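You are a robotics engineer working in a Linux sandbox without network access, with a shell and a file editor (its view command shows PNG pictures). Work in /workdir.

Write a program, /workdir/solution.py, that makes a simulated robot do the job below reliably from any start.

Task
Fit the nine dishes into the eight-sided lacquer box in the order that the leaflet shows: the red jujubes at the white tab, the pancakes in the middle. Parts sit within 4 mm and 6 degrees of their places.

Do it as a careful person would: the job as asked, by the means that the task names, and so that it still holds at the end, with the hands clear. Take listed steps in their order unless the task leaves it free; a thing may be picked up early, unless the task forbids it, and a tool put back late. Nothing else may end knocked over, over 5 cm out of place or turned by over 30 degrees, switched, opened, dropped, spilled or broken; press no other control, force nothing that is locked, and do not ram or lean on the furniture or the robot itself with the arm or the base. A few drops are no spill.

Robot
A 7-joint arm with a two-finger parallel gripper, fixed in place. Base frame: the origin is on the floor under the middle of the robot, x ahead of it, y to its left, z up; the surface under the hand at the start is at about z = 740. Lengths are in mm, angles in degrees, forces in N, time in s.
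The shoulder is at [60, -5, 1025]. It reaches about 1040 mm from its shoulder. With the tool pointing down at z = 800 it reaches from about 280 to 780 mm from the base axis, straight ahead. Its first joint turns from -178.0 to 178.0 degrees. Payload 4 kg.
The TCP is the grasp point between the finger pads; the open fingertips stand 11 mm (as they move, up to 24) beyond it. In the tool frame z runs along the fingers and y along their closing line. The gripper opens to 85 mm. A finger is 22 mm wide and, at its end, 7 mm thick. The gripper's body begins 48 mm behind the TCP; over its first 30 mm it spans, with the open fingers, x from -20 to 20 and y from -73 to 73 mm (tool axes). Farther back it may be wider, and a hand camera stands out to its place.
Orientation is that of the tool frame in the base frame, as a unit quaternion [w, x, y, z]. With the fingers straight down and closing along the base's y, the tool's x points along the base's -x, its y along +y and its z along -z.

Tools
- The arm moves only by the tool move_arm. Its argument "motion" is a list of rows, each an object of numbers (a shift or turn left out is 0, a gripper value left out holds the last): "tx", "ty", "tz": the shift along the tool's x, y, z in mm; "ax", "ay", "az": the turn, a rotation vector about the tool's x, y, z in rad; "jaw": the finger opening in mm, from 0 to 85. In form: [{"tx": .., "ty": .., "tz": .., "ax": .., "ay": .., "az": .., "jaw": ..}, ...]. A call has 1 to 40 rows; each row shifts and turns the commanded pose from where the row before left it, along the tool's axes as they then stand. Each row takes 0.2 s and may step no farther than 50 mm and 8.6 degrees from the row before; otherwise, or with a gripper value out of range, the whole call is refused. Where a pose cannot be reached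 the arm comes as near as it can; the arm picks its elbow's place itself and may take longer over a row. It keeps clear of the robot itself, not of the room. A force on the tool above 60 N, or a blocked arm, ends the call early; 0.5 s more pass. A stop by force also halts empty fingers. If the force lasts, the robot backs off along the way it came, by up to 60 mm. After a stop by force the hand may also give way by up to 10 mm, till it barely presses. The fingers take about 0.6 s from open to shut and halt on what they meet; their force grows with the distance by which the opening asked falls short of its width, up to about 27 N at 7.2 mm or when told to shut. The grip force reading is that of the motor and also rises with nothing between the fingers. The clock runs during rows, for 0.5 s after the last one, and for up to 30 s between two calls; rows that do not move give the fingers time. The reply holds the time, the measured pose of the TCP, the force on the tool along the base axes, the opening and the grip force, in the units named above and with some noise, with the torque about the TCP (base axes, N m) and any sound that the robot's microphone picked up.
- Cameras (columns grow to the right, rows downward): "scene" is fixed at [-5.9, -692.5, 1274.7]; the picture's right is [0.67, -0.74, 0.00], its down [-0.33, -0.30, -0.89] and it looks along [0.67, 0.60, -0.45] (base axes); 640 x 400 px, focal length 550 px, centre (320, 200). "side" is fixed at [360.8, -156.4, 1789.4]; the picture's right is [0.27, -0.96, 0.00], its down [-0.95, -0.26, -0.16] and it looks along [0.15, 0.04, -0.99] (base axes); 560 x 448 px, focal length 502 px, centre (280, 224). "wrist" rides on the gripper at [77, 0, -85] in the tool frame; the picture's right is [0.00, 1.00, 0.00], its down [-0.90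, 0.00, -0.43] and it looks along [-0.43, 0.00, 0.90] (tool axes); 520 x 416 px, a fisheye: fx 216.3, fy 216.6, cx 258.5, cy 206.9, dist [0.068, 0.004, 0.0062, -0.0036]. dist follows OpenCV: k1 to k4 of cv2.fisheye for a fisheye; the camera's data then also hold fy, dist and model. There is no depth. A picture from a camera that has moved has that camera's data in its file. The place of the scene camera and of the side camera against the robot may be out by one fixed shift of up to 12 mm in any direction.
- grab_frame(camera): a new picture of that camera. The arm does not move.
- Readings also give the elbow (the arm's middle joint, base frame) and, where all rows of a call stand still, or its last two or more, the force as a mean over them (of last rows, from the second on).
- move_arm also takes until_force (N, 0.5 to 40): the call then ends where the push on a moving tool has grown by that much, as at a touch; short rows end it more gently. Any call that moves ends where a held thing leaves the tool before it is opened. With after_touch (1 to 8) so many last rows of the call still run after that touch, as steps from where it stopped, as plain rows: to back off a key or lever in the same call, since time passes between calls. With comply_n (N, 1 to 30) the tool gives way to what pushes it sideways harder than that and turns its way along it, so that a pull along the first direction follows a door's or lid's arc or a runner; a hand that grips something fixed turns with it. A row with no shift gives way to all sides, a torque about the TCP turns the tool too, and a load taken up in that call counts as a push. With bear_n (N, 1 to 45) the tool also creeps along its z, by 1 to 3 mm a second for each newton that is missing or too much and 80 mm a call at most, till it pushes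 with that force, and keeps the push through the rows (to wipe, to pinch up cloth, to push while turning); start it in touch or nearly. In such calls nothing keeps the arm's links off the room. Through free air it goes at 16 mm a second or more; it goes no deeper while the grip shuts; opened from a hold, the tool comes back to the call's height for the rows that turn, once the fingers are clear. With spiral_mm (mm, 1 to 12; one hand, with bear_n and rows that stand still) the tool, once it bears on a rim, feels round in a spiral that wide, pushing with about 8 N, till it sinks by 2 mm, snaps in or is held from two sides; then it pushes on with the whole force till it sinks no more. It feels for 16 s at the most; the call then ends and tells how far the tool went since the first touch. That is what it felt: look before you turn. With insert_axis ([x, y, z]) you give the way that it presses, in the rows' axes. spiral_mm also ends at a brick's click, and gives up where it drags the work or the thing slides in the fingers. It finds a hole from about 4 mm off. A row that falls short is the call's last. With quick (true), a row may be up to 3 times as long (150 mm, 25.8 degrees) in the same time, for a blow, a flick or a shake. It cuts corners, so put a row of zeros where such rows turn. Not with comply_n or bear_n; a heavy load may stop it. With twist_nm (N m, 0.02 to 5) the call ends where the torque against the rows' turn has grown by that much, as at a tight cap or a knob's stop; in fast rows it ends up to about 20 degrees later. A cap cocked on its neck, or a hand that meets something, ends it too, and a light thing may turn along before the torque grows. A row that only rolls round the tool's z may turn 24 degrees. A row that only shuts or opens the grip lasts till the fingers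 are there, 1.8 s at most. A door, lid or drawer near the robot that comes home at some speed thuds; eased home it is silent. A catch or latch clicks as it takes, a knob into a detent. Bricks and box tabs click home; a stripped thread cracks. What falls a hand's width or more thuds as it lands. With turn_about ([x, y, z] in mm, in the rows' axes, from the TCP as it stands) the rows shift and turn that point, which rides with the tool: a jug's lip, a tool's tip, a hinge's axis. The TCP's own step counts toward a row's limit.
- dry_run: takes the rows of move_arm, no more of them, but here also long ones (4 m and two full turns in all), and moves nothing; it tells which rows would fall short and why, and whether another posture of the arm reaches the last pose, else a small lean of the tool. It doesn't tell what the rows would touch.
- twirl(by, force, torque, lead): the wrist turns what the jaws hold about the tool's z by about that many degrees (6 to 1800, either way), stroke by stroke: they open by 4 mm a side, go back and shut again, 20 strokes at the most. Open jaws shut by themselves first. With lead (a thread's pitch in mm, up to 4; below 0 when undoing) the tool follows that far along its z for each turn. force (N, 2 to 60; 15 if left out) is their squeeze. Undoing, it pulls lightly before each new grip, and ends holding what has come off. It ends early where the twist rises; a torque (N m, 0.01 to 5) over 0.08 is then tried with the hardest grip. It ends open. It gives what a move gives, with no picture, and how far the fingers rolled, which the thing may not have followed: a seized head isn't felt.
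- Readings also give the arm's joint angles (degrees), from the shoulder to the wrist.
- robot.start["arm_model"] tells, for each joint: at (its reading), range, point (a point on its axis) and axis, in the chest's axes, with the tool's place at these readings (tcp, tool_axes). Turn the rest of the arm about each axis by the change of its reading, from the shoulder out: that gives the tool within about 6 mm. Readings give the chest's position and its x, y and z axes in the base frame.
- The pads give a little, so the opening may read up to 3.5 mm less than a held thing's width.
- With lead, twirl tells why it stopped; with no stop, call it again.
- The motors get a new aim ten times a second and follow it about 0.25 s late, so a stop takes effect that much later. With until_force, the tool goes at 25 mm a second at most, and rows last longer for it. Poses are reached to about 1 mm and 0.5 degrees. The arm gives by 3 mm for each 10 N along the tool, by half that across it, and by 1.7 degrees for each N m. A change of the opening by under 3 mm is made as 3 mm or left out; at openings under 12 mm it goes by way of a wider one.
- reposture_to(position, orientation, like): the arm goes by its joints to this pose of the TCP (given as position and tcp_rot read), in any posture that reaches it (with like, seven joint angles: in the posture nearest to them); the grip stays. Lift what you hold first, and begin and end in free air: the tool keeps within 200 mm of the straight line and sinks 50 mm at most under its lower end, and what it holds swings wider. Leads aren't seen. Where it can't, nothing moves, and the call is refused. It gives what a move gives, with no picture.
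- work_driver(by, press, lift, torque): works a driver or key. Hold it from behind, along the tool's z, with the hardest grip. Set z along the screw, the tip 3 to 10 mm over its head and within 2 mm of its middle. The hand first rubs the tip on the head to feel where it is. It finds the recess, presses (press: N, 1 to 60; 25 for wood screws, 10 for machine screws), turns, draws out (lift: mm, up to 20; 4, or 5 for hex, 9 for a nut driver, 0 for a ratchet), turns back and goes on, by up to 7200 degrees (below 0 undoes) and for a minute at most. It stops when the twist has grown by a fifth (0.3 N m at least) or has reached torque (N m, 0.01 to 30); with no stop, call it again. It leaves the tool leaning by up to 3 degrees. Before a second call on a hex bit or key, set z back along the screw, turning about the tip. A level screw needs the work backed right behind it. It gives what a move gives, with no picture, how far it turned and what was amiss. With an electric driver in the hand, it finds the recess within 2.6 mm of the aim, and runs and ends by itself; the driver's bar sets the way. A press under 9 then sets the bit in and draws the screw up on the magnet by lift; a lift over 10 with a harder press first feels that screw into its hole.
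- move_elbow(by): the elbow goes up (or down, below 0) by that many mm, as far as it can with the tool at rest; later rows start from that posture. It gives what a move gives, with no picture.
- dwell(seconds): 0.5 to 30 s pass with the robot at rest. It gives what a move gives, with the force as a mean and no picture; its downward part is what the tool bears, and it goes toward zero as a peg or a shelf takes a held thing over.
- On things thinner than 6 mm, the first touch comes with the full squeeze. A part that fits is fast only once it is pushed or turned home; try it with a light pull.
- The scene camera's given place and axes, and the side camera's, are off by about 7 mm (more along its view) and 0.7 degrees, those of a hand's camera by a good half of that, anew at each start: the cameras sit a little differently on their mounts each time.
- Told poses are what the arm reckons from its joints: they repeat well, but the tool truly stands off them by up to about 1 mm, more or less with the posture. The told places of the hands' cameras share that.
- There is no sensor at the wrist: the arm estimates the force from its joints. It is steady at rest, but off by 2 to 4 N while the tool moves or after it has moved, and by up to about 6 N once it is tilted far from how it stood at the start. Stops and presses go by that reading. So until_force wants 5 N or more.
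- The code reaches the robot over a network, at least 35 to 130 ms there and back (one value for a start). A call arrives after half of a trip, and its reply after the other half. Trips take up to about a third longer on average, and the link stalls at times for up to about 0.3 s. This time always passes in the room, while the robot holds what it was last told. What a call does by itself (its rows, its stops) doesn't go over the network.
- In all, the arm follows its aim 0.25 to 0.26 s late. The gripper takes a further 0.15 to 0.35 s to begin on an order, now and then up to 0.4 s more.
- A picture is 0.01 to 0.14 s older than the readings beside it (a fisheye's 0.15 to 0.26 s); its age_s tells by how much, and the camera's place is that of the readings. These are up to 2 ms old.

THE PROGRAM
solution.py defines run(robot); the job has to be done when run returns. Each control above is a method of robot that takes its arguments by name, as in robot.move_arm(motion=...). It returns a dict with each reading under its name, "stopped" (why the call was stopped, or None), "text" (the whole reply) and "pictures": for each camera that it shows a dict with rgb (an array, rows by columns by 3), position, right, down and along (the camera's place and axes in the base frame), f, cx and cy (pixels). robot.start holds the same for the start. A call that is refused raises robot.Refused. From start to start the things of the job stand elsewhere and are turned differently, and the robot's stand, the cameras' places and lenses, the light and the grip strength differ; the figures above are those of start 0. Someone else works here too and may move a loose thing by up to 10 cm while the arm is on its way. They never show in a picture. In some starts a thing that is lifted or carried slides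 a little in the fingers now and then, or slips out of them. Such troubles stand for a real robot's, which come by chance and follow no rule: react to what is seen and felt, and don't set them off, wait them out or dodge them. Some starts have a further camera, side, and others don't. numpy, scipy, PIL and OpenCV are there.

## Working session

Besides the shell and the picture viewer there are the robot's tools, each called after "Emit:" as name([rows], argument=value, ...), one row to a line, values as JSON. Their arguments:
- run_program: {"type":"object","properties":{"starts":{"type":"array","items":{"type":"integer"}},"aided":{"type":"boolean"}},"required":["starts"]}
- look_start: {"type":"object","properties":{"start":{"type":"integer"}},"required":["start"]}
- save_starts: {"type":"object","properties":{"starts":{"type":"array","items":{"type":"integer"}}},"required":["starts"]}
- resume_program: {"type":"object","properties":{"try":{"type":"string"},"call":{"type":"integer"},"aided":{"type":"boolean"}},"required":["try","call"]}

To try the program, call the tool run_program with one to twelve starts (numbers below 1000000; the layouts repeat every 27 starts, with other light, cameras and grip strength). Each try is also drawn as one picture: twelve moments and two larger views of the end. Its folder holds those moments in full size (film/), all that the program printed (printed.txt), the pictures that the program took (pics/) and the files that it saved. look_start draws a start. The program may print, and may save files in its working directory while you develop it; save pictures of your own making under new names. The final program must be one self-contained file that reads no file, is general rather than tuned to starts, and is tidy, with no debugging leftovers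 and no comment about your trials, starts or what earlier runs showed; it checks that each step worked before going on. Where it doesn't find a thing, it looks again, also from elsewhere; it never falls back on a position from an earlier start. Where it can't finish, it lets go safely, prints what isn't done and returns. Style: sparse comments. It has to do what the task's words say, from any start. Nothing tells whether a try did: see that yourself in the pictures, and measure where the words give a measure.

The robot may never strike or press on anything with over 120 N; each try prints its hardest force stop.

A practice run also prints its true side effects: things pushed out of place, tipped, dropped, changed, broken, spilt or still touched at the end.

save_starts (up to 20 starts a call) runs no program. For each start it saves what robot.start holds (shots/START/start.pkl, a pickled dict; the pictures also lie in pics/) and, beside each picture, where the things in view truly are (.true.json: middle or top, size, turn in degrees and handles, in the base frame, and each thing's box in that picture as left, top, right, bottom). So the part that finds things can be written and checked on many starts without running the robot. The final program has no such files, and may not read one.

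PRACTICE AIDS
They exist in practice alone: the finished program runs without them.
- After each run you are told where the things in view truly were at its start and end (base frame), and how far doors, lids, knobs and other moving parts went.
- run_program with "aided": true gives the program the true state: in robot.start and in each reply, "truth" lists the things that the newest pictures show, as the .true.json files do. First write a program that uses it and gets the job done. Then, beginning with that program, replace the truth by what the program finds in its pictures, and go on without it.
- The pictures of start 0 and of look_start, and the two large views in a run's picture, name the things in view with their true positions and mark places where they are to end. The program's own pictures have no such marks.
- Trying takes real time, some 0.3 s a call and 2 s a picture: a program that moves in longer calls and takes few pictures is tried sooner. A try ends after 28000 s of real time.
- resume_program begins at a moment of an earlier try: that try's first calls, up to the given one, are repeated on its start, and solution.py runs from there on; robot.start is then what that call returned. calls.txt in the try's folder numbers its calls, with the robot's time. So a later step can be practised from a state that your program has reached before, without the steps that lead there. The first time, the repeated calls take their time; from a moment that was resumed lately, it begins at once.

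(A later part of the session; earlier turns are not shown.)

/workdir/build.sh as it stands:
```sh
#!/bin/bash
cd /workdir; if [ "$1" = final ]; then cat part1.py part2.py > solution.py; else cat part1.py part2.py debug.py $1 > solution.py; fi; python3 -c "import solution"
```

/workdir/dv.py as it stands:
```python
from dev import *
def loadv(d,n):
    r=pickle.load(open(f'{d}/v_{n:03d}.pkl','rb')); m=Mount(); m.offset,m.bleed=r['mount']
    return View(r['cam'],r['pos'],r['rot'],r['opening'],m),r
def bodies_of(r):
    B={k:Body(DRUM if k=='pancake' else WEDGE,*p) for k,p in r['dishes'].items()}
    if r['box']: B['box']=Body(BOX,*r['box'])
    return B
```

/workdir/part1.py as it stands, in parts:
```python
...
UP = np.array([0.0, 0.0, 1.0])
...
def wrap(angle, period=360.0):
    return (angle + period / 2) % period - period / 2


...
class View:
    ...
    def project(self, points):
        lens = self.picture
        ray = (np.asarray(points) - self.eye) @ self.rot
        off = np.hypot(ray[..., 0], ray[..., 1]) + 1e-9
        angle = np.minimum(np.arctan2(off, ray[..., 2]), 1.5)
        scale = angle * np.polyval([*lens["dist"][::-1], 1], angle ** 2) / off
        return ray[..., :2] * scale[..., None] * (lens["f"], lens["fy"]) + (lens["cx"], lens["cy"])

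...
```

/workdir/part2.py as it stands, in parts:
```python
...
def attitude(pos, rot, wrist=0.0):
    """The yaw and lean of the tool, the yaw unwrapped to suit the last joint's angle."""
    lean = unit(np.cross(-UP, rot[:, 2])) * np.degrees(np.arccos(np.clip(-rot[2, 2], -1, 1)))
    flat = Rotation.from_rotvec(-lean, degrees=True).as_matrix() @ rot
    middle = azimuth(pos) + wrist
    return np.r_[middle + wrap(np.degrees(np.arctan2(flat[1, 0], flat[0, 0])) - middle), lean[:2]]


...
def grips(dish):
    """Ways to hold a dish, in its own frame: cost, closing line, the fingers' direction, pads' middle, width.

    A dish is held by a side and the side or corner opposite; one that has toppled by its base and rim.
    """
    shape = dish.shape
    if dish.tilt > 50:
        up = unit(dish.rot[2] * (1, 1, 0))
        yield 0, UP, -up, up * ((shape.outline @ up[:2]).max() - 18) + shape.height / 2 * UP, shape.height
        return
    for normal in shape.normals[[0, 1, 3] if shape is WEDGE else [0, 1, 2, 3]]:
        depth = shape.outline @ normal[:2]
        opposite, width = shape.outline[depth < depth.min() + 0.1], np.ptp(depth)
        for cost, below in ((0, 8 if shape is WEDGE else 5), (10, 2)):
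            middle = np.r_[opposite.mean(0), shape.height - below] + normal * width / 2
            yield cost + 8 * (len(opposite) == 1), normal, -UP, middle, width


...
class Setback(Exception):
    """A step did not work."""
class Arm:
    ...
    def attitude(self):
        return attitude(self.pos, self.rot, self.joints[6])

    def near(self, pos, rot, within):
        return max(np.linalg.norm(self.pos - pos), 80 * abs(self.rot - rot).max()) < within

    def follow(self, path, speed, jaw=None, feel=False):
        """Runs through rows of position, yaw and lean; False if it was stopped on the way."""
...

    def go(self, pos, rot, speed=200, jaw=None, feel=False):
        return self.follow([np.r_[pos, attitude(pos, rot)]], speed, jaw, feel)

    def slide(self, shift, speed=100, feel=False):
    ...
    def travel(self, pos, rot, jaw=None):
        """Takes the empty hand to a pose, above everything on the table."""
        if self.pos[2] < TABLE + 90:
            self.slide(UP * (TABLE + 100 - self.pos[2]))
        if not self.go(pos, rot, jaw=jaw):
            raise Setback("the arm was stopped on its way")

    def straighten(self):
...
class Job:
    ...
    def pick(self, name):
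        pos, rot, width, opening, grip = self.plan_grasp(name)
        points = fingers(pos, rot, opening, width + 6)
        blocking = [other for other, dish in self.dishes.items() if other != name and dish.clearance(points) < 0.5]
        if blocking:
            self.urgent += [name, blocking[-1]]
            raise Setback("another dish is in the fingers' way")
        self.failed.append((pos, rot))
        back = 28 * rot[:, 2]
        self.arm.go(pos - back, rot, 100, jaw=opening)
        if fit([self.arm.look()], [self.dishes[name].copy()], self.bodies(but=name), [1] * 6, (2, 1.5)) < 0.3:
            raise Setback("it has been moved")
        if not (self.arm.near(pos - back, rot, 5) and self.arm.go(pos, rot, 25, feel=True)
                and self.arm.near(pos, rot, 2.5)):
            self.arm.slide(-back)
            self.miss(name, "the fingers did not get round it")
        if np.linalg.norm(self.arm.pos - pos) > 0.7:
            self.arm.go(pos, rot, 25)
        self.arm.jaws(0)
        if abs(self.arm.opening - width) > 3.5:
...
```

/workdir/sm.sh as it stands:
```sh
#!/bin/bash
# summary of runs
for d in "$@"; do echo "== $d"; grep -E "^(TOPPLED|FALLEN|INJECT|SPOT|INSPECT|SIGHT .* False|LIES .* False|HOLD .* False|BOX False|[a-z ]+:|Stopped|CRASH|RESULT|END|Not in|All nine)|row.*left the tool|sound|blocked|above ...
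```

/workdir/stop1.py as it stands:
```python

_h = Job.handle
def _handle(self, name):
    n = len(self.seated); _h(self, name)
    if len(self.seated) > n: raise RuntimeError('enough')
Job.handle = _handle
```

View /workdir/tmp_a.png

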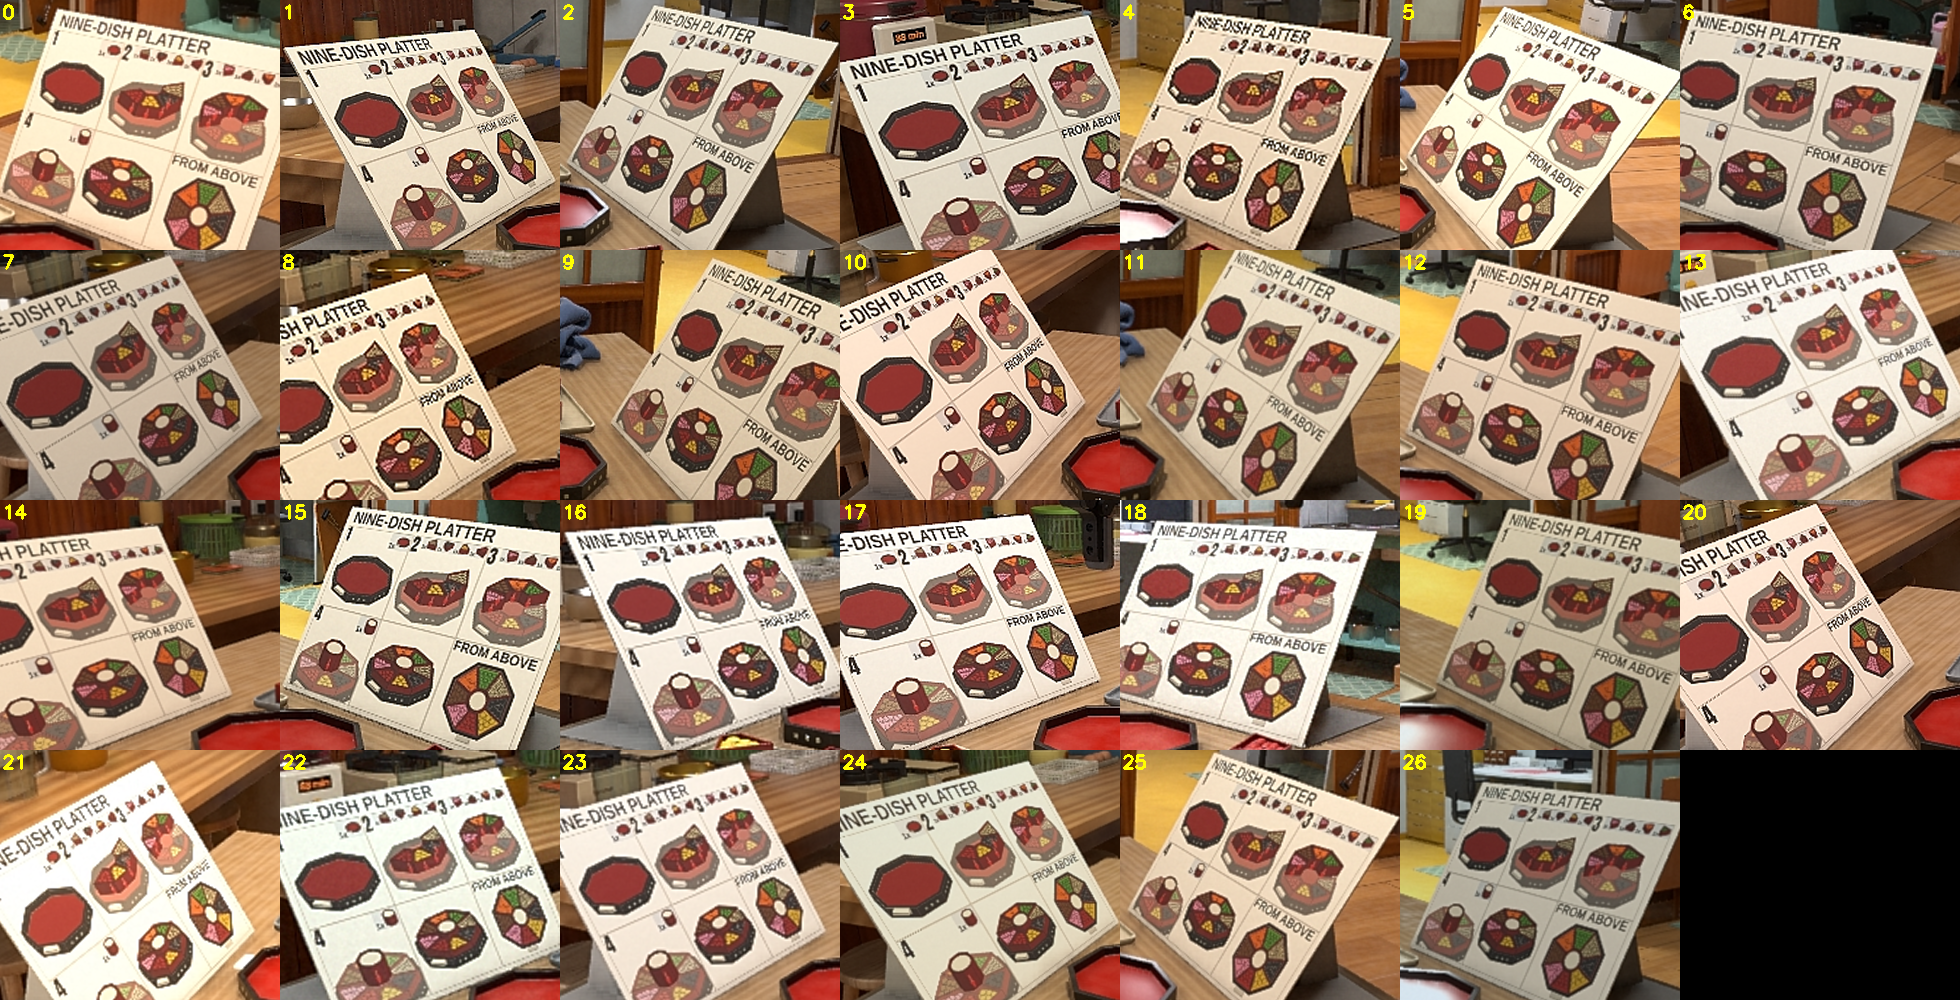

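```bash
cd /workdir && cp part1.py part1_v8.py && cp part2.py part2_v8.py && ./build.sh inject.py
```

```text
(no output)
```

Emit:
run_program(starts=[245,247,248,250,256,258,266,269], aided=true)

```text
start 245: the program ran to its end; ended at 814 s after 518 calls; force stops 0; side effects: none; picture: runs/038_start245/film.png
truly, at the start (base frame, mm): eight-sided lacquer box middle [447.0, -510.0, 753.0], turned -140.0 degrees; jujube dish middle [333.0, -709.0, 760.0], turned 135.0 degrees; chestnut dish middle [621.0, -410.0, 760.0], turned -168.0 degrees; sesame sweet dish middle [523.0, -316.0, 760.0], turned -53.0 degrees; pine nut dish middle [240.0, -578.0, 760.0], turned 15.0 degrees; ginkgo nut dish middle [740.0, -343.0, 760.0], turned 168.0 degrees; persimmon dish middle [102.0, -676.0, 760.0], turned -155.0 degrees; walnut dish middle [194.0, -807.0, 760.0], turned -130.0 degrees; rice puff dish middle [602.0, -232.0, 760.0], turned 37.0 degrees; pancake dish middle [217.0, -692.0, 767.0], turned -135.0 degrees; cream feast tray middle [612.0, -321.0, 746.0], turned -133.0 degrees; blue shorts middle [912.0, -235.0, 773.0], its own corners (two of the hem, then the upper outer ends) [[951.0, -210.0, 741.0], [853.0, -125.0, 741.0], [780.0, -199.0, 746.0], [867.0, -322.0, 742.0]], the middle of its top edge [844.0, -196.0, 741.0], 18% lying open
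truly, at the end (base frame, mm): eight-sided lacquer box middle [447.0, -510.0, 753.0], turned -140.0 degrees; jujube dish middle [413.0, -471.0, 768.0], turned -140.0 degrees; chestnut dish middle [393.0, -510.0, 768.0], turned -95.0 degrees; sesame sweet dish middle [406.0, -553.0, 768.0], turned -49.0 degrees; pine nut dish middle [447.0, -575.0, 768.0], turned -4.0 degrees; ginkgo nut dish middle [490.0, -561.0, 768.0], turned 40.0 degrees; persimmon dish middle [511.0, -521.0, 768.0], turned 85.0 degrees; walnut dish middle [497.0, -478.0, 768.0], turned 130.0 degrees; rice puff dish middle [456.0, -457.0, 768.0], turned 175.0 degrees; pancake dish middle [452.0, -517.0, 775.0], turned -94.0 degrees; platter leaflet middle [622.0, -679.0, 873.0], turned -135.0 degrees; cream feast tray middle [612.0, -321.0, 746.0], turned -133.0 degrees; grey feast tray middle [217.0, -692.0, 746.0], turned -145.0 degrees
.0
     col [4.01, 0.44, 0.41]
LIES walnut True
INSPECT 9
   mv t811 [ 470.4 -433.6  920.   -47.1    0.2    0.2] err[-0.8 -0.5 -0.1 -0.  -0.2 -0.1] F[-1.2  0.2 -0.5] w85.3 j[16 63  7]  
All nine dishes are in the box.
   mv t812 [ 418.7 -472.3  916.   -52.8    0.    -0. ] err[ 0.3  0.3 -0.9  0.2  0.2 -0.4] F[-1.9  0.2  1. ] w85.3 j[17 65  8]  
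   look 181
   mv t814 [ 419.  -472.   916.1  -52.6    0.2   -0.4] err[-0.3  0.2  0.  -0.   0.   0. ] F[-1.4  0.   1.5] w85.3 j[17 64  8]  
RESULT OK [1.4 1.  0. ] [1.2 1.1 1.4 0.1 0.3 0.3 0.4 1.3 0.9]
END 813.6 181
                                                                                                                                                                                                                                                                                                                                                                                                                                                                                                                                                                                                                                                                                                                                                                                                                                                                                                                                                                                                                                                                                                                                                                                                                                                                                                                                                                                                                                                                                                                                                                                                                                                                                                                                                                                                                                                                                                                                                                                                                .

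start 247: the program ran to its end; ended at 750 s after 480 calls; force stops 0; side effects: none; picture: runs/038_start247/film.png
truly, at the start (base frame, mm): eight-sided lacquer box middle [518.0, -441.0, 753.0], turned -143.0 degrees; jujube dish middle [390.0, -604.0, 760.0], turned 155.0 degrees; chestnut dish middle [682.0, -333.0, 760.0], turned -170.0 degrees; sesame sweet dish middle [586.0, -237.0, 760.0], turned -55.0 degrees; pine nut dish middle [258.0, -512.0, 760.0], turned 35.0 degrees; ginkgo nut dish middle [768.0, -280.0, 760.0], turned -38.0 degrees; persimmon dish middle [161.0, -652.0, 760.0], turned -135.0 degrees; walnut dish middle [329.0, -709.0, 760.0], turned -127.0 degrees; rice puff dish middle [668.0, -155.0, 760.0], turned 35.0 degrees; pancake dish middle [275.0, -628.0, 767.0], turned -115.0 degrees; grey feast tray middle [275.0, -628.0, 746.0], turned -125.0 degrees
truly, at the end (base frame, mm): eight-sided lacquer box middle [519.0, -440.0, 753.0], turned -143.0 degrees; jujube dish middle [488.0, -399.0, 768.0], turned -144.0 degrees; chestnut dish middle [465.0, -437.0, 768.0], turned -98.0 degrees; sesame sweet dish middle [476.0, -481.0, 768.0], turned -52.0 degrees; pine nut dish middle [515.0, -505.0, 768.0], turned -8.0 degrees; ginkgo nut dish middle [559.0, -494.0, 768.0], turned 36.0 degrees; persimmon dish middle [582.0, -456.0, 768.0], turned 82.0 degrees; walnut dish middle [571.0, -411.0, 768.0], turned 127.0 degrees; rice puff dish middle [533.0, -388.0, 768.0], turned 172.0 degrees; pancake dish middle [523.0, -447.0, 775.0], turned -99.0 degrees; platter leaflet middle [693.0, -608.0, 873.0], turned -135.0 degrees; cream feast tray middle [675.0, -244.0, 746.0], turned -135.0 degrees; grey feast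 tray middle [275.0, -628.0, 746.0], turned -125.0 degrees

     col [5.02, 0.25, 1.07]
LIES chestnut True
INSPECT 9
   mv t747 [ 528.3 -361.4  920.   -37.4    0.1    0.2] err[ 0.3 -0.3 -0.2 -0.1 -0.  -0.1] F[ 0.3  0.2 -0.5] w85.1 j[ 4 64  2]  
All nine dishes are in the box.
   mv t748 [ 484.4 -408.7  916.   -43.9    0.    -0. ] err[ 0.3 -1.1  0.3  0.1  0.1  0.2] F[ 0.3 -0.1  1.5] w85.1 j[ 6 65  3]  
   look 165
   mv t749 [ 484.7 -409.8  917.3  -43.8    0.1    0.2] err[-0.1 -0.1  0.1 -0.   0.   0. ] F[ 0.  -0.5  0.9] w85.1 j[ 6 64  3]  
RESULT OK [1.4 1.  0. ] [0.4 1.2 1.1 0.6 0.6 1.4 0.1 1.  1. ]
END 749.4 165
                                                                                                                                                                                                                                                                                                                                                                                                                                                                                                                                                                                                                                                                                                                                                                                                                                                                                                                                                                                                                                                                                                                                                                                                                                                                                                                                                                                                                                                                                                                                                                                                                                                                                                                                                                                                                                                   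                                                                                                                                                             .

start 248: the program ran to its end; ended at 661 s after 462 calls; force stops 0; side effects: none; picture: runs/038_start248/film.png
truly, at the start (base frame, mm): eight-sided lacquer box middle [467.0, -472.0, 753.0], turned -135.0 degrees; jujube dish middle [372.0, -653.0, 760.0], turned 142.0 degrees; chestnut dish middle [647.0, -368.0, 760.0], turned -170.0 degrees; sesame sweet dish middle [551.0, -272.0, 760.0], turned -55.0 degrees; pine nut dish middle [264.0, -535.0, 760.0], turned 22.0 degrees; ginkgo nut dish middle [731.0, -306.0, 760.0], turned 98.0 degrees; persimmon dish middle [138.0, -650.0, 760.0], turned -148.0 degrees; walnut dish middle [224.0, -747.0, 760.0], turned 31.0 degrees; rice puff dish middle [633.0, -190.0, 760.0], turned 35.0 degrees; pancake dish middle [255.0, -652.0, 767.0], turned -128.0 degrees; cream feast tray middle [640.0, -279.0, 746.0], turned -135.0 degrees
truly, at the end (base frame, mm): eight-sided lacquer box middle [460.0, -480.0, 753.0], turned -135.0 degrees; jujube dish middle [424.0, -444.0, 768.0], turned -135.0 degrees; chestnut dish middle [407.0, -485.0, 768.0], turned -90.0 degrees; sesame sweet dish middle [423.0, -527.0, 768.0], turned -45.0 degrees; pine nut dish middle [465.0, -545.0, 768.0], turned 0.0 degrees; ginkgo nut dish middle [507.0, -528.0, 768.0], turned 45.0 degrees; persimmon dish middle [525.0, -486.0, 768.0], turned 90.0 degrees; walnut dish middle [508.0, -443.0, 768.0], turned 135.0 degrees; rice puff dish middle [465.0, -426.0, 768.0], turned -180.0 degrees; pancake dish middle [465.0, -486.0, 775.0], turned -46.0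 degrees; platter leaflet middle [645.0, -641.0, 873.0], turned -134.0 degrees; cream feast tray middle [640.0, -279.0, 746.0], turned -135.0 degrees; grey feast tray middle [255.0, -652.0, 746.0], turned -138.0 degrees
     col [4.21, 0.16, 0.09]
LIES sesame sweet True
INSPECT 9
   mv t659 [ 479.9 -402.8  920.   -44.     0.    -0.3] err[-0.2  0.  -0.9 -0.   0.   0. ] F[-0.5  1.7  0.8] w85.2 j[-9 67 -4]  
All nine dishes are in the box.
   mv t660 [ 430.5 -443.   916.   -50.1    0.    -0. ] err[ 0.2 -0.2  1.   0.   0.1  0.3] F[0.2 1.9 0.5] w85.2 j[-7 68 -3]  
   look 152
   mv t661 [ 430.7 -443.2  918.   -50.1    0.1    0.3] err[ 0.1 -0.2  0.1  0.   0.   0. ] F[-0.2  2.  -0.4] w85.2 j[-7 67 -3]  
RESULT OK [1.1 1.  0. ] [0.1 0.7 1.  0.7 0.7 0.5 1.1 0.9 0.7]
END 661.3 152
                                                                                                                                                                                                                                                                                                                                                                                                                                                                                                                                                                                                                                                                                                                                                                                                                                                                                                                                                                                                                                                                                                                                                                                                                                                                                                                                                                                                                                                                                                                                                                                                                                                                                  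                                                                                                                                                                                                                                                                                                                              .

start 250: the program ran to its end; ended at 444 s after 301 calls; force stops 0; side effects: none; picture: runs/038_start250/film.png
truly, at the start (base frame, mm): eight-sided lacquer box middle [517.0, -413.0, 753.0], turned -135.0 degrees; jujube dish middle [421.0, -596.0, 760.0], turned 150.0 degrees; chestnut dish middle [682.0, -333.0, 760.0], turned -170.0 degrees; sesame sweet dish middle [586.0, -237.0, 760.0], turned -55.0 degrees; pine nut dish middle [298.0, -494.0, 760.0], turned 30.0 degrees; ginkgo nut dish middle [757.0, -240.0, 760.0], turned -115.0 degrees; persimmon dish middle [189.0, -625.0, 760.0], turned -140.0 degrees; walnut dish middle [273.0, -707.0, 760.0], turned -118.0 degrees; rice puff dish middle [668.0, -155.0, 760.0], turned 35.0 degrees; pancake dish middle [305.0, -610.0, 767.0], turned -120.0 degrees; grey feast tray middle [305.0, -610.0, 746.0], turned -130.0 degrees
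truly, at the end (base frame, mm): eight-sided lacquer box middle [517.0, -414.0, 753.0], turned -135.0 degrees; jujube dish middle [482.0, -377.0, 768.0], turned -135.0 degrees; chestnut dish middle [464.0, -418.0, 768.0], turned -90.0 degrees; sesame sweet dish middle [481.0, -461.0, 768.0], turned -45.0 degrees; pine nut dish middle [523.0, -479.0, 768.0], turned 0.0 degrees; ginkgo nut dish middle [564.0, -461.0, 768.0], turned 45.0 degrees; persimmon dish middle [582.0, -420.0, 768.0], turned 90.0 degrees; walnut dish middle [566.0, -378.0, 768.0], turned 135.0 degrees; rice puff dish middle [524.0, -360.0, 768.0], turned 180.0 degrees; pancake dish middle [523.0, -419.0, 775.0], turned -90.0 degrees; cream feast tray middle [675.0, -244.0, 746.0], turned -135.0 degrees; platter leaflet middle [718.0, -584.0, 873.0], turned -136.0 degrees; grey feast tray middle [305.0, -610.0, 746.0], turned -130.0 degrees

     col [4.78, 0.44, -0.17]
LIES rice puff True
INSPECT 9
   mv t441 [ 526.3 -334.9  920.   -36.2    0.     0.1] err[-0.3 -0.2  0.4  0.5 -0.1  0. ] F[ 0.9  1.9 -3.7] w85.2 j[-6 68 -3]  
All nine dishes are in the box.
   mv t443 [ 482.5 -382.2  916.   -42.1    0.    -0. ] err[-0.   0.4 -0.5 -0.1  0.1  0.2] F[ 1.5  2.  -1.3] w85.2 j[-4 70 -2]  
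   look 93
   mv t444 [ 482.5 -381.8  916.5  -42.2    0.1    0.2] err[-0.3 -0.1  0.2  0.   0.   0. ] F[ 1.3  1.1 -3. ] w85.2 j[-4 70 -2]  
RESULT OK [1.7 0.  0. ] [1.4 1.7 0.4 0.5 0.5 0.5 1.6 1.5 0.7]
END 443.8 93
                                                                                                                                                                                                                                                                                                                                                                                                                                                                                                                                                                                                                                                                                                                                                                                                                                                                                                                                                                                                                                                                                                                                                                                                                                                                                                                                                                                                                                                                                                                                                                                                                                                                                                                                                                                                                                                                                                                                                                                                                .

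start 256: the program ran to its end; ended at 585 s after 408 calls; force stops 0; side effects: none; picture: runs/038_start256/film.png
truly, at the start (base frame, mm): eight-sided lacquer box middle [523.0, -438.0, 753.0], turned -137.0 degrees; jujube dish middle [418.0, -625.0, 760.0], turned 136.0 degrees; chestnut dish middle [682.0, -333.0, 760.0], turned -170.0 degrees; sesame sweet dish middle [586.0, -237.0, 760.0], turned -55.0 degrees; pine nut dish middle [323.0, -496.0, 760.0], turned 16.0 degrees; ginkgo nut dish middle [773.0, -278.0, 760.0], turned -79.0 degrees; persimmon dish middle [186.0, -597.0, 760.0], turned -154.0 degrees; walnut dish middle [270.0, -738.0, 760.0], turned 171.0 degrees; rice puff dish middle [668.0, -155.0, 760.0], turned 35.0 degrees; pancake dish middle [302.0, -611.0, 767.0], turned -134.0 degrees; grey feast tray middle [302.0, -611.0, 746.0], turned -144.0 degrees
truly, at the end (base frame, mm): eight-sided lacquer box middle [523.0, -438.0, 753.0], turned -137.0 degrees; jujube dish middle [488.0, -400.0, 768.0], turned -137.0 degrees; chestnut dish middle [469.0, -440.0, 768.0], turned -92.0 degrees; sesame sweet dish middle [485.0, -484.0, 768.0], turned -47.0 degrees; pine nut dish middle [526.0, -503.0, 768.0], turned -2.0 degrees; ginkgo nut dish middle [568.0, -487.0, 768.0], turned 43.0 degrees; persimmon dish middle [588.0, -446.0, 768.0], turned 88.0 degrees; walnut dish middle [572.0, -403.0, 768.0], turned 133.0 degrees; rice puff dish middle [530.0, -384.0, 768.0], turned 178.0 degrees; pancake dish middle [528.0, -444.0, 775.0], turned -93.0 degrees; platter leaflet middle [693.0, -608.0, 873.0], turned -135.0 degrees; cream feast tray middle [675.0, -244.0, 746.0], turned -135.0 degrees; grey feast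 tray middle [302.0, -611.0, 746.0], turned -144.0 degrees
     col [4.03, 1.12, 0.12]
LIES jujube True
INSPECT 9
   mv t582 [ 532.8 -358.3  920.   -37.2    0.2    0.3] err[-0.1 -0.2  0.1 -0.1 -0.  -0.1] F[-0.4 -0.4  0.6] w85.1 j[-28  62 -13]  
All nine dishes are in the box.
   mv t584 [ 488.4 -404.6  916.   -43.4    0.    -0. ] err[ 0.1 -0.3 -0.4  0.3  0.2 -0.2] F[-0.7  0.   0.5] w85.1 j[-28  64 -13]  
   look 131
   mv t585 [ 488.5 -404.9  916.6  -43.1    0.2   -0.2] err[0.  0.2 0.1 0.  0.  0. ] F[-0.7  0.1  0. ] w85.1 j[-28  64 -13]  
RESULT OK [1.9 1.  0. ] [0.7 1.9 0.3 0.4 0.7 0.6 0.7 1.  0.5]
END 584.9 131
                                                                                                                                                                                                                                                                                                                                                                                                                                                                                                                                                                                                                                                                                                                                                                                                                                                                                                                                                                                                                                                                                                                                                                                                                                                                                                                                                                                                                                                                                                                                                                                                                                                                                                                                                                                                                                                   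                                                                                                                                                             .

start 258: the program ran to its end; ended at 668 s after 449 calls; force stops 0; side effects: none; picture: runs/038_start258/film.png
truly, at the start (base frame, mm): eight-sided lacquer box middle [539.0, -383.0, 753.0], turned -133.0 degrees; jujube dish middle [449.0, -569.0, 760.0], turned 142.0 degrees; chestnut dish middle [718.0, -298.0, 760.0], turned -170.0 degrees; sesame sweet dish middle [622.0, -202.0, 760.0], turned -55.0 degrees; pine nut dish middle [342.0, -450.0, 760.0], turned 22.0 degrees; ginkgo nut dish middle [821.0, -240.0, 760.0], turned 166.0 degrees; persimmon dish middle [216.0, -564.0, 760.0], turned -148.0 degrees; walnut dish middle [312.0, -690.0, 760.0], turned 50.0 degrees; rice puff dish middle [704.0, -120.0, 760.0], turned 35.0 degrees; pancake dish middle [333.0, -567.0, 767.0], turned -128.0 degrees; cream feast tray middle [711.0, -209.0, 746.0], turned -135.0 degrees
truly, at the end (base frame, mm): eight-sided lacquer box middle [540.0, -384.0, 753.0], turned -134.0 degrees; jujube dish middle [504.0, -347.0, 768.0], turned -133.0 degrees; chestnut dish middle [487.0, -390.0, 768.0], turned -89.0 degrees; sesame sweet dish middle [505.0, -432.0, 768.0], turned -44.0 degrees; pine nut dish middle [547.0, -449.0, 768.0], turned 1.0 degrees; ginkgo nut dish middle [588.0, -431.0, 768.0], turned 46.0 degrees; persimmon dish middle [605.0, -389.0, 768.0], turned 91.0 degrees; walnut dish middle [587.0, -347.0, 768.0], turned 136.0 degrees; rice puff dish middle [546.0, -330.0, 768.0], turned -179.0 degrees; pancake dish middle [545.0, -389.0, 775.0], turned -89.0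 degrees; cream feast tray middle [711.0, -209.0, 746.0], turned -135.0 degrees; platter leaflet middle [704.0, -587.0, 873.0], turned -138.0 degrees; grey feast tray middle [333.0, -567.0, 746.0], turned -138.0 degrees
0
     col [5.28, 0.1, 0.23]
LIES pine nut True
INSPECT 9
   mv t665 [ 543.1 -306.3  920.   -32.7    0.     0.1] err[-0.2  0.4  0.4  0.   0.   0. ] F[-0.1 -1.6 -2.6] w85.3 j[10 70  4]  
All nine dishes are in the box.
   mv t666 [ 503.5 -355.3  916.   -38.7    0.    -0. ] err[ 0.3 -0.6 -0.2  0.2 -0.2 -0.2] F[ 2.   0.4 -1.4] w85.3 j[11 71  6]  
   look 145
   mv t668 [ 503.8 -355.9  916.8  -38.5   -0.2   -0.2] err[ 0.2  0.   0.2  0.1  0.  -0. ] F[ 2.   0.3 -2.1] w85.3 j[11 71  6]  
RESULT OK [1.7 1.  0. ] [1.7 0.6 0.2 0.5 0.5 0.5 0.3 1.4 0.9]
END 667.6 145
                                                                                                                                                                                                                                                                                                                                                                                                                                                                                                                                                                                                                                                                                                                                                                                                                                                                                                                                                                                                                                                                                                                                                                                                                                                                                                                                                                                                                                                                                                                                                                                                                                                                                  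                                                                                                                                                                                                                                                                                                                              .

start 266: the program ran to its end; ended at 815 s after 546 calls; force stops 0; side effects: none; picture: runs/038_start266/film.png
truly, at the start (base frame, mm): eight-sided lacquer box middle [421.0, -495.0, 753.0], turned -136.0 degrees; jujube dish middle [325.0, -668.0, 760.0], turned 155.0 degrees; chestnut dish middle [612.0, -404.0, 760.0], turned -170.0 degrees; sesame sweet dish middle [516.0, -307.0, 760.0], turned -55.0 degrees; pine nut dish middle [194.0, -577.0, 760.0], turned 35.0 degrees; ginkgo nut dish middle [694.0, -322.0, 760.0], turned -115.0 degrees; persimmon dish middle [97.0, -716.0, 760.0], turned -135.0 degrees; walnut dish middle [240.0, -794.0, 760.0], turned -133.0 degrees; rice puff dish middle [598.0, -225.0, 760.0], turned 35.0 degrees; pancake dish middle [211.0, -692.0, 767.0], turned -115.0 degrees; cream feast tray middle [605.0, -315.0, 746.0], turned -135.0 degrees
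truly, at the end (base frame, mm): eight-sided lacquer box middle [423.0, -495.0, 753.0], turned -137.0 degrees; jujube dish middle [389.0, -457.0, 768.0], turned -137.0 degrees; chestnut dish middle [369.0, -497.0, 768.0], turned -92.0 degrees; sesame sweet dish middle [385.0, -540.0, 768.0], turned -47.0 degrees; pine nut dish middle [426.0, -560.0, 768.0], turned -3.0 degrees; ginkgo nut dish middle [468.0, -545.0, 768.0], turned 42.0 degrees; persimmon dish middle [488.0, -504.0, 768.0], turned 87.0 degrees; walnut dish middle [473.0, -461.0, 768.0], turned 132.0 degrees; rice puff dish middle [433.0, -442.0, 768.0], turned 177.0 degrees; pancake dish middle [429.0, -501.0, 775.0], turned -92.0 degrees; cream feast tray middle [606.0, -313.0, 746.0], turned -135.0 degrees; platter leaflet middle [622.0, -678.0, 873.0], turned -135.0 degrees; grey feast tray middle [211.0, -692.0, 746.0], turned -125.0 degrees
0 tilt 0.0
     col [5.05, -0.34, 0.9]
LIES ginkgo nut True
INSPECT 9
   mv t813 [ 448.4 -419.9  920.   -47.5   -0.    -0.1] err[ 0.2 -0.6  0.3 -0.   0.   0. ] F[-0.5 -1.7  1. ] w85.3 j[ 0 69  0]  
All nine dishes are in the box.
   mv t814 [ 396.4 -457.2  916.   -53.7    0.    -0. ] err[ 0.1  0.2 -1.   0.3  0.4  0.1] F[1.5 0.3 1.4] w85.3 j[ 2 71  2]  
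   look 187
   mv t815 [ 396.5 -457.   916.   -53.4    0.4    0.1] err[0.2 0.  0.  0.  0.  0. ] F[0.9 0.2 0.4] w85.3 j[ 2 70  2]  
RESULT OK [2.5 1.  0. ] [1.1 1.9 1.1 0.4 1.2 1.2 1.4 2.5 0.6]
END 815.3 187
                                                                                                                                                                                                                                                                                                                                                                                                                                                                                                                                                                                                                                                                                                                                                                                                                                                                                                                                                                                                                                                                                                                                                                                                                                                                                                                                                                                                                                                                                                                                                                                                                                                                                                                                                                                                                                                                                                                                                                                                                .

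start 269: the program ran to its end; ended at 711 s after 458 calls; force stops 0; side effects: none; picture: runs/038_start269/film.png
truly, at the start (base frame, mm): eight-sided lacquer box middle [611.0, -10.0, 753.0], turned -94.0 degrees; jujube dish middle [666.0, -200.0, 760.0], turned -163.0 degrees; chestnut dish middle [670.0, 194.0, 760.0], turned -126.0 degrees; sesame sweet dish middle [534.0, 197.0, 760.0], turned -11.0 degrees; pine nut dish middle [507.0, -219.0, 760.0], turned 77.0 degrees; ginkgo nut dish middle [673.0, 310.0, 760.0], turned -71.0 degrees; persimmon dish middle [528.0, -388.0, 760.0], turned -93.0 degrees; walnut dish middle [694.0, -385.0, 760.0], turned -91.0 degrees; rice puff dish middle [537.0, 313.0, 760.0], turned 79.0 degrees; pancake dish middle [597.0, -294.0, 767.0], turned -73.0 degrees; cream feast tray middle [603.0, 253.0, 746.0], turned -91.0 degrees
truly, at the end (base frame, mm): eight-sided lacquer box middle [611.0, -10.0, 753.0], turned -94.0 degrees; jujube dish middle [559.0, -6.0, 768.0], turned -94.0 degrees; chestnut dish middle [573.0, -49.0, 768.0], turned -49.0 degrees; sesame sweet dish middle [614.0, -69.0, 768.0], turned -4.0 degrees; pine nut dish middle [656.0, -56.0, 768.0], turned 42.0 degrees; ginkgo nut dish middle [678.0, -14.0, 768.0], turned 87.0 degrees; persimmon dish middle [664.0, 28.0, 768.0], turned 131.0 degrees; walnut dish middle [624.0, 48.0, 768.0], turned 176.0 degrees; rice puff dish middle [580.0, 35.0, 768.0], turned -139.0 degrees; pancake dish middle [619.0, -10.0, 775.0], turned -49.0 degrees; platter leaflet middle [870.0, 10.0, 873.0], turned -90.0 degrees; cream feast tray middle [603.0, 253.0, 746.0], turned -91.0 degrees; grey feast tray middle [597.0, -294.0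, 746.0], turned -83.0 degrees
 0.5 tilt 0.0
     col [4.13, 0.05, -0.02]
LIES sesame sweet True
INSPECT 9
   mv t708 [565.1  54.1 920.    5.7   0.   -0. ] err[ 0.2 -1.   0.5 -0.   0.1  0. ] F[ 0.2 -0.1  0.6] w85.3 j[ 2 85  1]  
All nine dishes are in the box.
   mv t709 [563.3 -10.1 916.   -1.1   0.   -0. ] err[-0.4  0.4 -0.3  0.  -0.1  0.1] F[-0.4  0.2 -0.9] w85.3 j[ 4 86  2]  
   look 148
   mv t711 [562.9  -9.7 916.7  -1.1  -0.1   0.1] err[ 0.2  0.2 -0.2 -0.   0.   0. ] F[-0.1  0.2 -0.5] w85.3 j[ 4 86  2]  
RESULT OK [1.9 1.  0. ] [1.2 1.5 1.  1.9 0.7 0.5 1.  1.1 0.6]
END 710.6 148
                                                                                                                                                                                                                                                                                                                                                                                                                                                                                                                                                                                                                                                                                                                                                                                                                                                                                                                                                                                                                                                                                                                                                                                                                                                                                                                                                                                                                                                                                                                                                                                                                                                                                                                                                                                                                                                                               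                                                                                                                                 .
```

```bash
cd /workdir && for d in runs/038_*; do echo "$d inj $(grep -c ^INJECT $d/printed.txt) spots $(grep -c ^SPOT $d/printed.txt) toppled $(grep -c ^TOPPLED $d/printed.txt) :: $(grep -E '^[a-z ]+:' $d/printed.txt | grep -v 'slipped out' | cut -c1-60 | tr '\n' ';') most picks: $(grep -E '^CAN ' $d/printed.txt | sed 's/ True//; s/ False//' | sort | uniq -c | sort -rn | head -1)"; done; N=60 W=120 ./sm.sh runs/038_start266 | grep -v "^   mv" | tail -32
```

```text
runs/038_start245 inj 9 spots 4 toppled 4 :: walnut: it could not be measured; most picks:       5 CAN ginkgo nut
runs/038_start247 inj 9 spots 1 toppled 0 ::  most picks:       5 CAN jujube
runs/038_start248 inj 9 spots 4 toppled 0 :: pancake: the box is not where it was;pancake: the box is not where it was; most picks:       7 CAN pancake
runs/038_start250 inj 3 spots 0 toppled 0 ::  most picks:       2 CAN rice puff
runs/038_start256 inj 7 spots 2 toppled 0 :: ginkgo nut: it has been moved; most picks:       3 CAN ginkgo nut
runs/038_start258 inj 9 spots 3 toppled 0 :: jujube: it has been moved; most picks:       6 CAN chestnut
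runs/038_start266 inj 9 spots 1 toppled 0 :: ginkgo nut: it sat badly in the fingers;ginkgo nut: it sat badly in the fingers;ginkgo nut: the fingers did not get round it;ginkgo nut: the fingers did not get round it;ginkgo nut: the fingers did not get round it;ginkgo nut: the fingers did not get round it;ginkgo nut: the fingers did not get round it; most picks:       3 CAN persimmon
runs/038_start269 inj 9 spots 0 toppled 0 :: rice puff: it sat badly in the fingers; most picks:       3 CAN rice puff
HOLD ginkgo nut False [ 0.   0.  42.8] 0.0 at [ 531.8 -459.6  792.7] y132.2 t37.2
INJECT [126.   55.8 820. ] 0.0
ginkgo nut: it sat badly in the fingers
FALLEN ginkgo nut 80 12 s 0.74 [ 539.7 -457.8  769.9] y132 t54 true ([540.0, -457.0, 771.0], 133.0, 56)
INSPECT 4
ginkgo nut: the fingers did not get round it
FALLEN ginkgo nut 89 8 s 0.73 [ 539.8 -458.4  768.9] y134 t53 true ([540.0, -457.0, 771.0], 133.0, 56)
INSPECT 4
ginkgo nut: the fingers did not get round it
FALLEN ginkgo nut 98 8 s 0.71 [ 539.7 -458.4  769.8] y133 t54 true ([540.0, -457.0, 771.0], 133.0, 56)
INSPECT 4
ginkgo nut: the fingers did not get round it
FALLEN ginkgo nut 107 10 s 0.77 [ 540.  -458.   769.8] y132 t54 true ([540.0, -457.0, 771.0], 133.0, 57)
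INSPECT 4
ginkgo nut: the fingers did not get round it
FALLEN ginkgo nut 116 14 s 0.72 [ 539.9 -458.2  769. ] y133 t54 true ([540.0, -457.0, 771.0], 133.0, 57)
INSPECT 4
ginkgo nut: the fingers did not get round it
FALLEN ginkgo nut 125 12 s 0.84 [ 538.6 -449.2  769.1] y136 t41 true ([539.0, -448.0, 769.0], 136.0, 42)
INJECT [ 64.1  -2.6 824.5] 0.0
persimmon: it slipped out
FALLEN persimmon 140 10 s 0.67 [ 483.8 -502.6  769.7] y88 t2 true ([484.0, -502.0, 768.0], 88.0, 0)
INJECT [ 64.   -3.  821.2] 0.0
persimmon: it slipped out
FALLEN persimmon 149 10 s 0.74 [ 488.9 -503.5  771.7] y88 t13 true ([490.0, -503.0, 775.0], 87.0, 16)
INJECT [ 57.3  -4.2 798.3] 56.2
HOLD persimmon False [ 0.7  0.1 38.4] -3.6 at [ 485.4 -503.9  760. ] y87.2 t0.2
SPOT [  63.7 -545.9  744. ] y-133.7 t0.0
INSPECT 9
All nine dishes are in the box.
RESULT OK [2.5 1.  0. ] [1.1 1.9 1.1 0.4 1.2 1.2 1.4 2.5 0.6]
END 815.3 187
```

```bash
cd /workdir && awk '/^FALLEN ginkgo nut 80/,/^FALLEN ginkgo nut 125/' runs/038_start266/printed.txt | grep -E "^(SIGHT|  plan|   mv.*feel|   jaws)" | cut -c1-175 | awk '!/plan/ || ++n%2==0'; python3 - <<'EOF'
from dv import *
ims=[]
for n in (80,82,85,86):
    v,r=loadv('runs/038_start266',n); p=v.project(np.array([540,-457,771.])).astype(int)
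    im=np.pad(v.rgb[...,::-1],((100,100),(100,100),(0,0)))[p[1]:p[1]+200,p[0]:p[0]+200]
    ims.append(cv2.resize((255*(im/255)**.7).astype(np.uint8),(400,400),interpolation=cv2.INTER_CUBIC))
cv2.imwrite('tmp_a.png',np.hstack(ims))
EOF
```

```text
SIGHT ginkgo nut True [ 529.4 -467.3  761.9] y133.0 t55.9
  plan ginkgo nut [ 529.2 -469.5  792.9] [-45.9  26.9 -21.4] tw 1 open 38
   mv t379 [ 529.2 -469.5  792.9  -45.9   26.9  -21.4] err[-2.  -2.7  5.1 -0.  -0.1 -0. ] F[-0.7 -0.1  0. ] w37.4 j[-17  32  14] feel stopped in row 6: the force on the tool c
SIGHT ginkgo nut True [ 528.7 -467.1  762.1] y131.6 t56.7
  plan ginkgo nut [ 527.2 -466.5  793.4] [130.5  16.9 -26.7] tw 175 open 38
   mv t411 [ 527.2 -466.5  793.4  130.5   16.9  -26.7] err[-1.6 -2.2  4.4  0.1 -0.1  0.1] F[-0.6 -3.   0.9] w38.2 j[-67  56 169] feel stopped in row 6: the force on the tool c
SIGHT ginkgo nut True [ 530.  -468.   762.5] y133.5 t56.4
  plan ginkgo nut [ 523.2 -459.8  790.3] [-58.6 -11.  -49.1] tw 14 open 38
   mv t445 [ 523.2 -459.8  790.3  -58.6  -11.   -49.1] err[-7.5  1.1  6.5  0.1 -0.1 -0.1] F[ 1.6 -0.2  1.1] w38.5 j[-50 102  28] feel stopped in row 6: the force on the tool c
SIGHT ginkgo nut True [ 529.6 -467.7  763. ] y133.1 t56.6
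  plan ginkgo nut [ 530.4 -469.   794.5] [-45.8  23.8 -17.9] tw 1 open 38
   mv t476 [ 530.4 -469.   794.5  -45.8   23.8  -17.9] err[-1.3 -1.4  3.  -0.  -0.3  0.2] F[-2.4 -5.2  4.1] w38.9 j[-22  34  10] feel 
SIGHT ginkgo nut True [ 529.5 -467.4  762.6] y133.3 t56.5
  plan ginkgo nut [ 530.2 -468.7  794.2] [134.1  23.8 -18.1] tw 179 open 38
   mv t515 [ 530.2 -468.7  794.2  134.1   23.8  -18.1] err[  -0.2   -4.    14.3 -139.6    0.1   -0.2] F[0.8 1.7 1.3] w38.5 j[-21  32  51] feel stopped in row 34: the force on 
```

View /workdir/tmp_a.png

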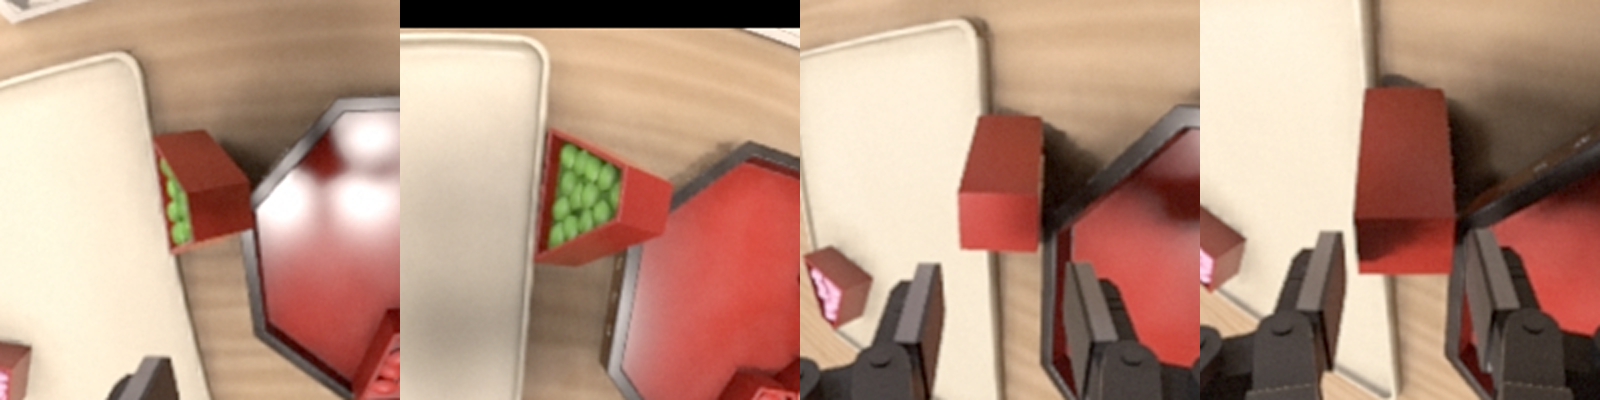

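```bash
cd /workdir && python3 - <<'EOF'
s=open('part2.py').read()
s=s.replace('''    def go(self, pos, rot, speed=200, jaw=None, feel=False):
        return self.follow([np.r_[pos, attitude(pos, rot)]], speed, jaw, feel)
''','''    def go(self, pos, rot, speed, jaw=None, feel=False):
        """Moves to a pose nearby, turning the short way."""
        aim, yaw = attitude(pos, rot), self.attitude()[0]
        return self.follow([np.r_[pos, yaw + wrap(aim[0] - yaw), aim[1:]]], speed, jaw, feel)
''')
s=s.replace('''        if not self.go(pos, rot, jaw=jaw):
            raise Setback("the arm was stopped on its way")
''','''        if not self.follow([np.r_[pos, attitude(pos, rot)]], 200, jaw):
            raise Setback("the arm was stopped on its way")
''')
s=s.replace('''        self.failed.append((pos, rot))
        back = 28 * rot[:, 2]
''','''        self.failed.append((pos, rot))
        above, back = pos - 65 * rot[:, 2], 28 * rot[:, 2]
        if not self.arm.near(above, rot, 25):
            self.arm.travel(above, rot, jaw=opening)
''')
s=s.replace('''        yield 0, UP, -up, up * ((shape.outline @ up[:2]).max() - 18) + shape.height / 2 * UP, shape.height
        return
''','''        top = up * (shape.outline @ up[:2]).max() + shape.height / 2 * UP
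        for cost, below in ((0, 18), (5, 12), (10, 6)):
            yield cost, UP, -up, top - below * up, shape.height
        return
''')
open('part2.py','w').write(s)
EOF
grep -n "\.go(" part2.py; python3 mkres.py runs/038_start266 80 "ginkgo nut" && ./build.sh "res.py stop1.py"
```

```text
386:        self.arm.go(pos - back, rot, 100, jaw=opening)
389:        if not (self.arm.near(pos - back, rot, 5) and self.arm.go(pos, rot, 25, feel=True)
394:            self.arm.go(pos, rot, 25)
403:            self.arm.go(pos, rot, 20, feel=True)
472:        free = self.arm.go(*self.hand_for(pos, rot), speed, feel=True)
resume at call 235
```

Emit:
resume_program(try="038_start266", call=235, aided=true)

```text
start 266: the program ran to its end; ended at 460 s after 67 calls; force stops 0; side effects: none; picture: runs/039_start266/film.png
truly, at the start (base frame, mm): eight-sided lacquer box middle [421.0, -495.0, 753.0], turned -136.0 degrees; jujube dish middle [325.0, -668.0, 760.0], turned 155.0 degrees; chestnut dish middle [612.0, -404.0, 760.0], turned -170.0 degrees; sesame sweet dish middle [516.0, -307.0, 760.0], turned -55.0 degrees; pine nut dish middle [194.0, -577.0, 760.0], turned 35.0 degrees; ginkgo nut dish middle [694.0, -322.0, 760.0], turned -115.0 degrees; persimmon dish middle [97.0, -716.0, 760.0], turned -135.0 degrees; walnut dish middle [240.0, -794.0, 760.0], turned -133.0 degrees; rice puff dish middle [598.0, -225.0, 760.0], turned 35.0 degrees; pancake dish middle [211.0, -692.0, 767.0], turned -115.0 degrees; cream feast tray middle [605.0, -315.0, 746.0], turned -135.0 degrees
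truly, at the end (base frame, mm): eight-sided lacquer box middle [421.0, -495.0, 753.0], turned -136.0 degrees; jujube dish middle [386.0, -458.0, 768.0], turned -136.0 degrees; chestnut dish middle [367.0, -498.0, 768.0], turned -91.0 degrees; sesame sweet dish middle [383.0, -541.0, 768.0], turned -46.0 degrees; pine nut dish middle [425.0, -560.0, 768.0], turned -2.0 degrees; ginkgo nut dish middle [467.0, -544.0, 768.0], turned 44.0 degrees; persimmon dish middle [97.0, -716.0, 760.0], turned -135.0 degrees; walnut dish middle [240.0, -794.0, 760.0], turned -133.0 degrees; rice puff dish middle [599.0, -224.0, 760.0], turned 35.0 degrees; pancake dish middle [211.0, -692.0, 767.0], turned -115.0 degrees; cream feast tray middle [606.0, -313.0, 746.0], turned -135.0 degrees; platter leaflet middle [622.0, -678.0, 873.0], turned -135.0 degrees; grey feast tray middle [211.0, -692.0, 746.0], turned -125.0 degrees
~~~~~^^^^^^
  File "solution.py", line 1308, in _handle
    if len(self.seated) > n: raise RuntimeError('enough')
                             ^^^^^^^^^^^^^^^^^^^^^^^^^^^^
RuntimeError: enough

   mv t458 [ 393.7 -456.9  916.   -53.9    0.    -0. ] err[-0.1 -0.2  0.4  0.4 -0.3  0.2] F[-1.  -0.6  1.1] w85.0 j[-1 72  0]  
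   look 21
   mv t460 [ 393.6 -457.1  917.4  -53.5   -0.3    0.2] err[ 0.1  0.   0.  -0.1  0.1 -0.1] F[-0.8 -0.7  0.7] w85.0 j[-1 71  0]  
RESULT FAIL [443.8 144.    0. ] [  0.5   1.8   1.3   0.6   1.  443.8 405.2 277.2 288.3]
END 459.6 21
                                                                                                                                                                                                                                                                                                                                                                                                                                                                                                                                                                                                                                                                                                                                                                                                                                                                                                                                                                                                                                                                                                                                                                                                                                                                                                                                                                                                                                                                                                                                                                                                                                                                                                                                                                                                                                                                                                                                                                                                                .
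```

```bash
cd /workdir && N=20 W=140 ./sm.sh runs/039_start266; grep -E "^(  plan|CAN|HOLD)" runs/039_start266/printed.txt | cut -c1-120
```

```text
== runs/039_start266
FALLEN ginkgo nut 1 10 s 0.72 [ 539.6 -458.1  770.2] y133 t55 true ([540.0, -457.0, 771.0], 133.0, 56)
SPOT [ 364.9 -247.6  760.7] y141.9 t38.0
FALLEN ginkgo nut 9 10 s 0.89 [ 361.6 -251.3  757. ] y140 t0 true ([362.0, -250.0, 756.0], 140.0, 0)
CRASH Traceback (most recent call last):
    try: _run(robot)
RESULT FAIL [443.8 144.    0. ] [  0.5   1.8   1.3   0.6   1.  443.8 405.2 277.2 288.3]
END 459.6 21
  plan ginkgo nut [ 523.6 -472.9  802. ] [-47.1  22.7 -24.5] tw 2 open 41
  plan ginkgo nut [ 523.8 -473.1  803.5] [-46.8  23.  -24.5] tw 1 open 45
HOLD ginkgo nut True [-0.6 17.  39.6] -0.0 at [ 529.7 -467.9  798.4] y134.2 t56.5
CAN ginkgo nut False
  plan ginkgo nut [ 361.6 -251.3  777.9] [-39.8  -0.1  -0. ] tw 0 open 74
  plan ginkgo nut [ 361.7 -251.2  777.7] [-39.9   0.    0. ] tw 0 open 74
HOLD ginkgo nut True [-1.2  0.4 37.7] 0.4 at [ 360.7 -250.8  777. ] y140.3 t0.7
CAN ginkgo nut True
HOLD ginkgo nut True [-0.3  0.2 37.3] -0.1 at [ 465.3 -544.5  798.7] y43.3 t0.6
HOLD ginkgo nut True [ 1.5  0.1 40.2] -0.9 at [ 465.6 -544.8  755.5] y43.6 t0.7
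HOLD ginkgo nut True [-0.5  0.1 43.2] -0.7 at [ 466.6 -543.9  794.4] y43.5 t0.9
```

```bash
cd /workdir && cp part1.py part1_v9.py && cp part2.py part2_v9.py && ./build.sh final && wc -l solution.py && awk 'length>120' solution.py | wc -l && grep -cE "truth|open\(|pickle|debug" solution.py; md5sum solution.py
```

```text
1216 solution.py
0
0
21c7b6b21f877b81e096e6b13e1b983f  solution.py
```

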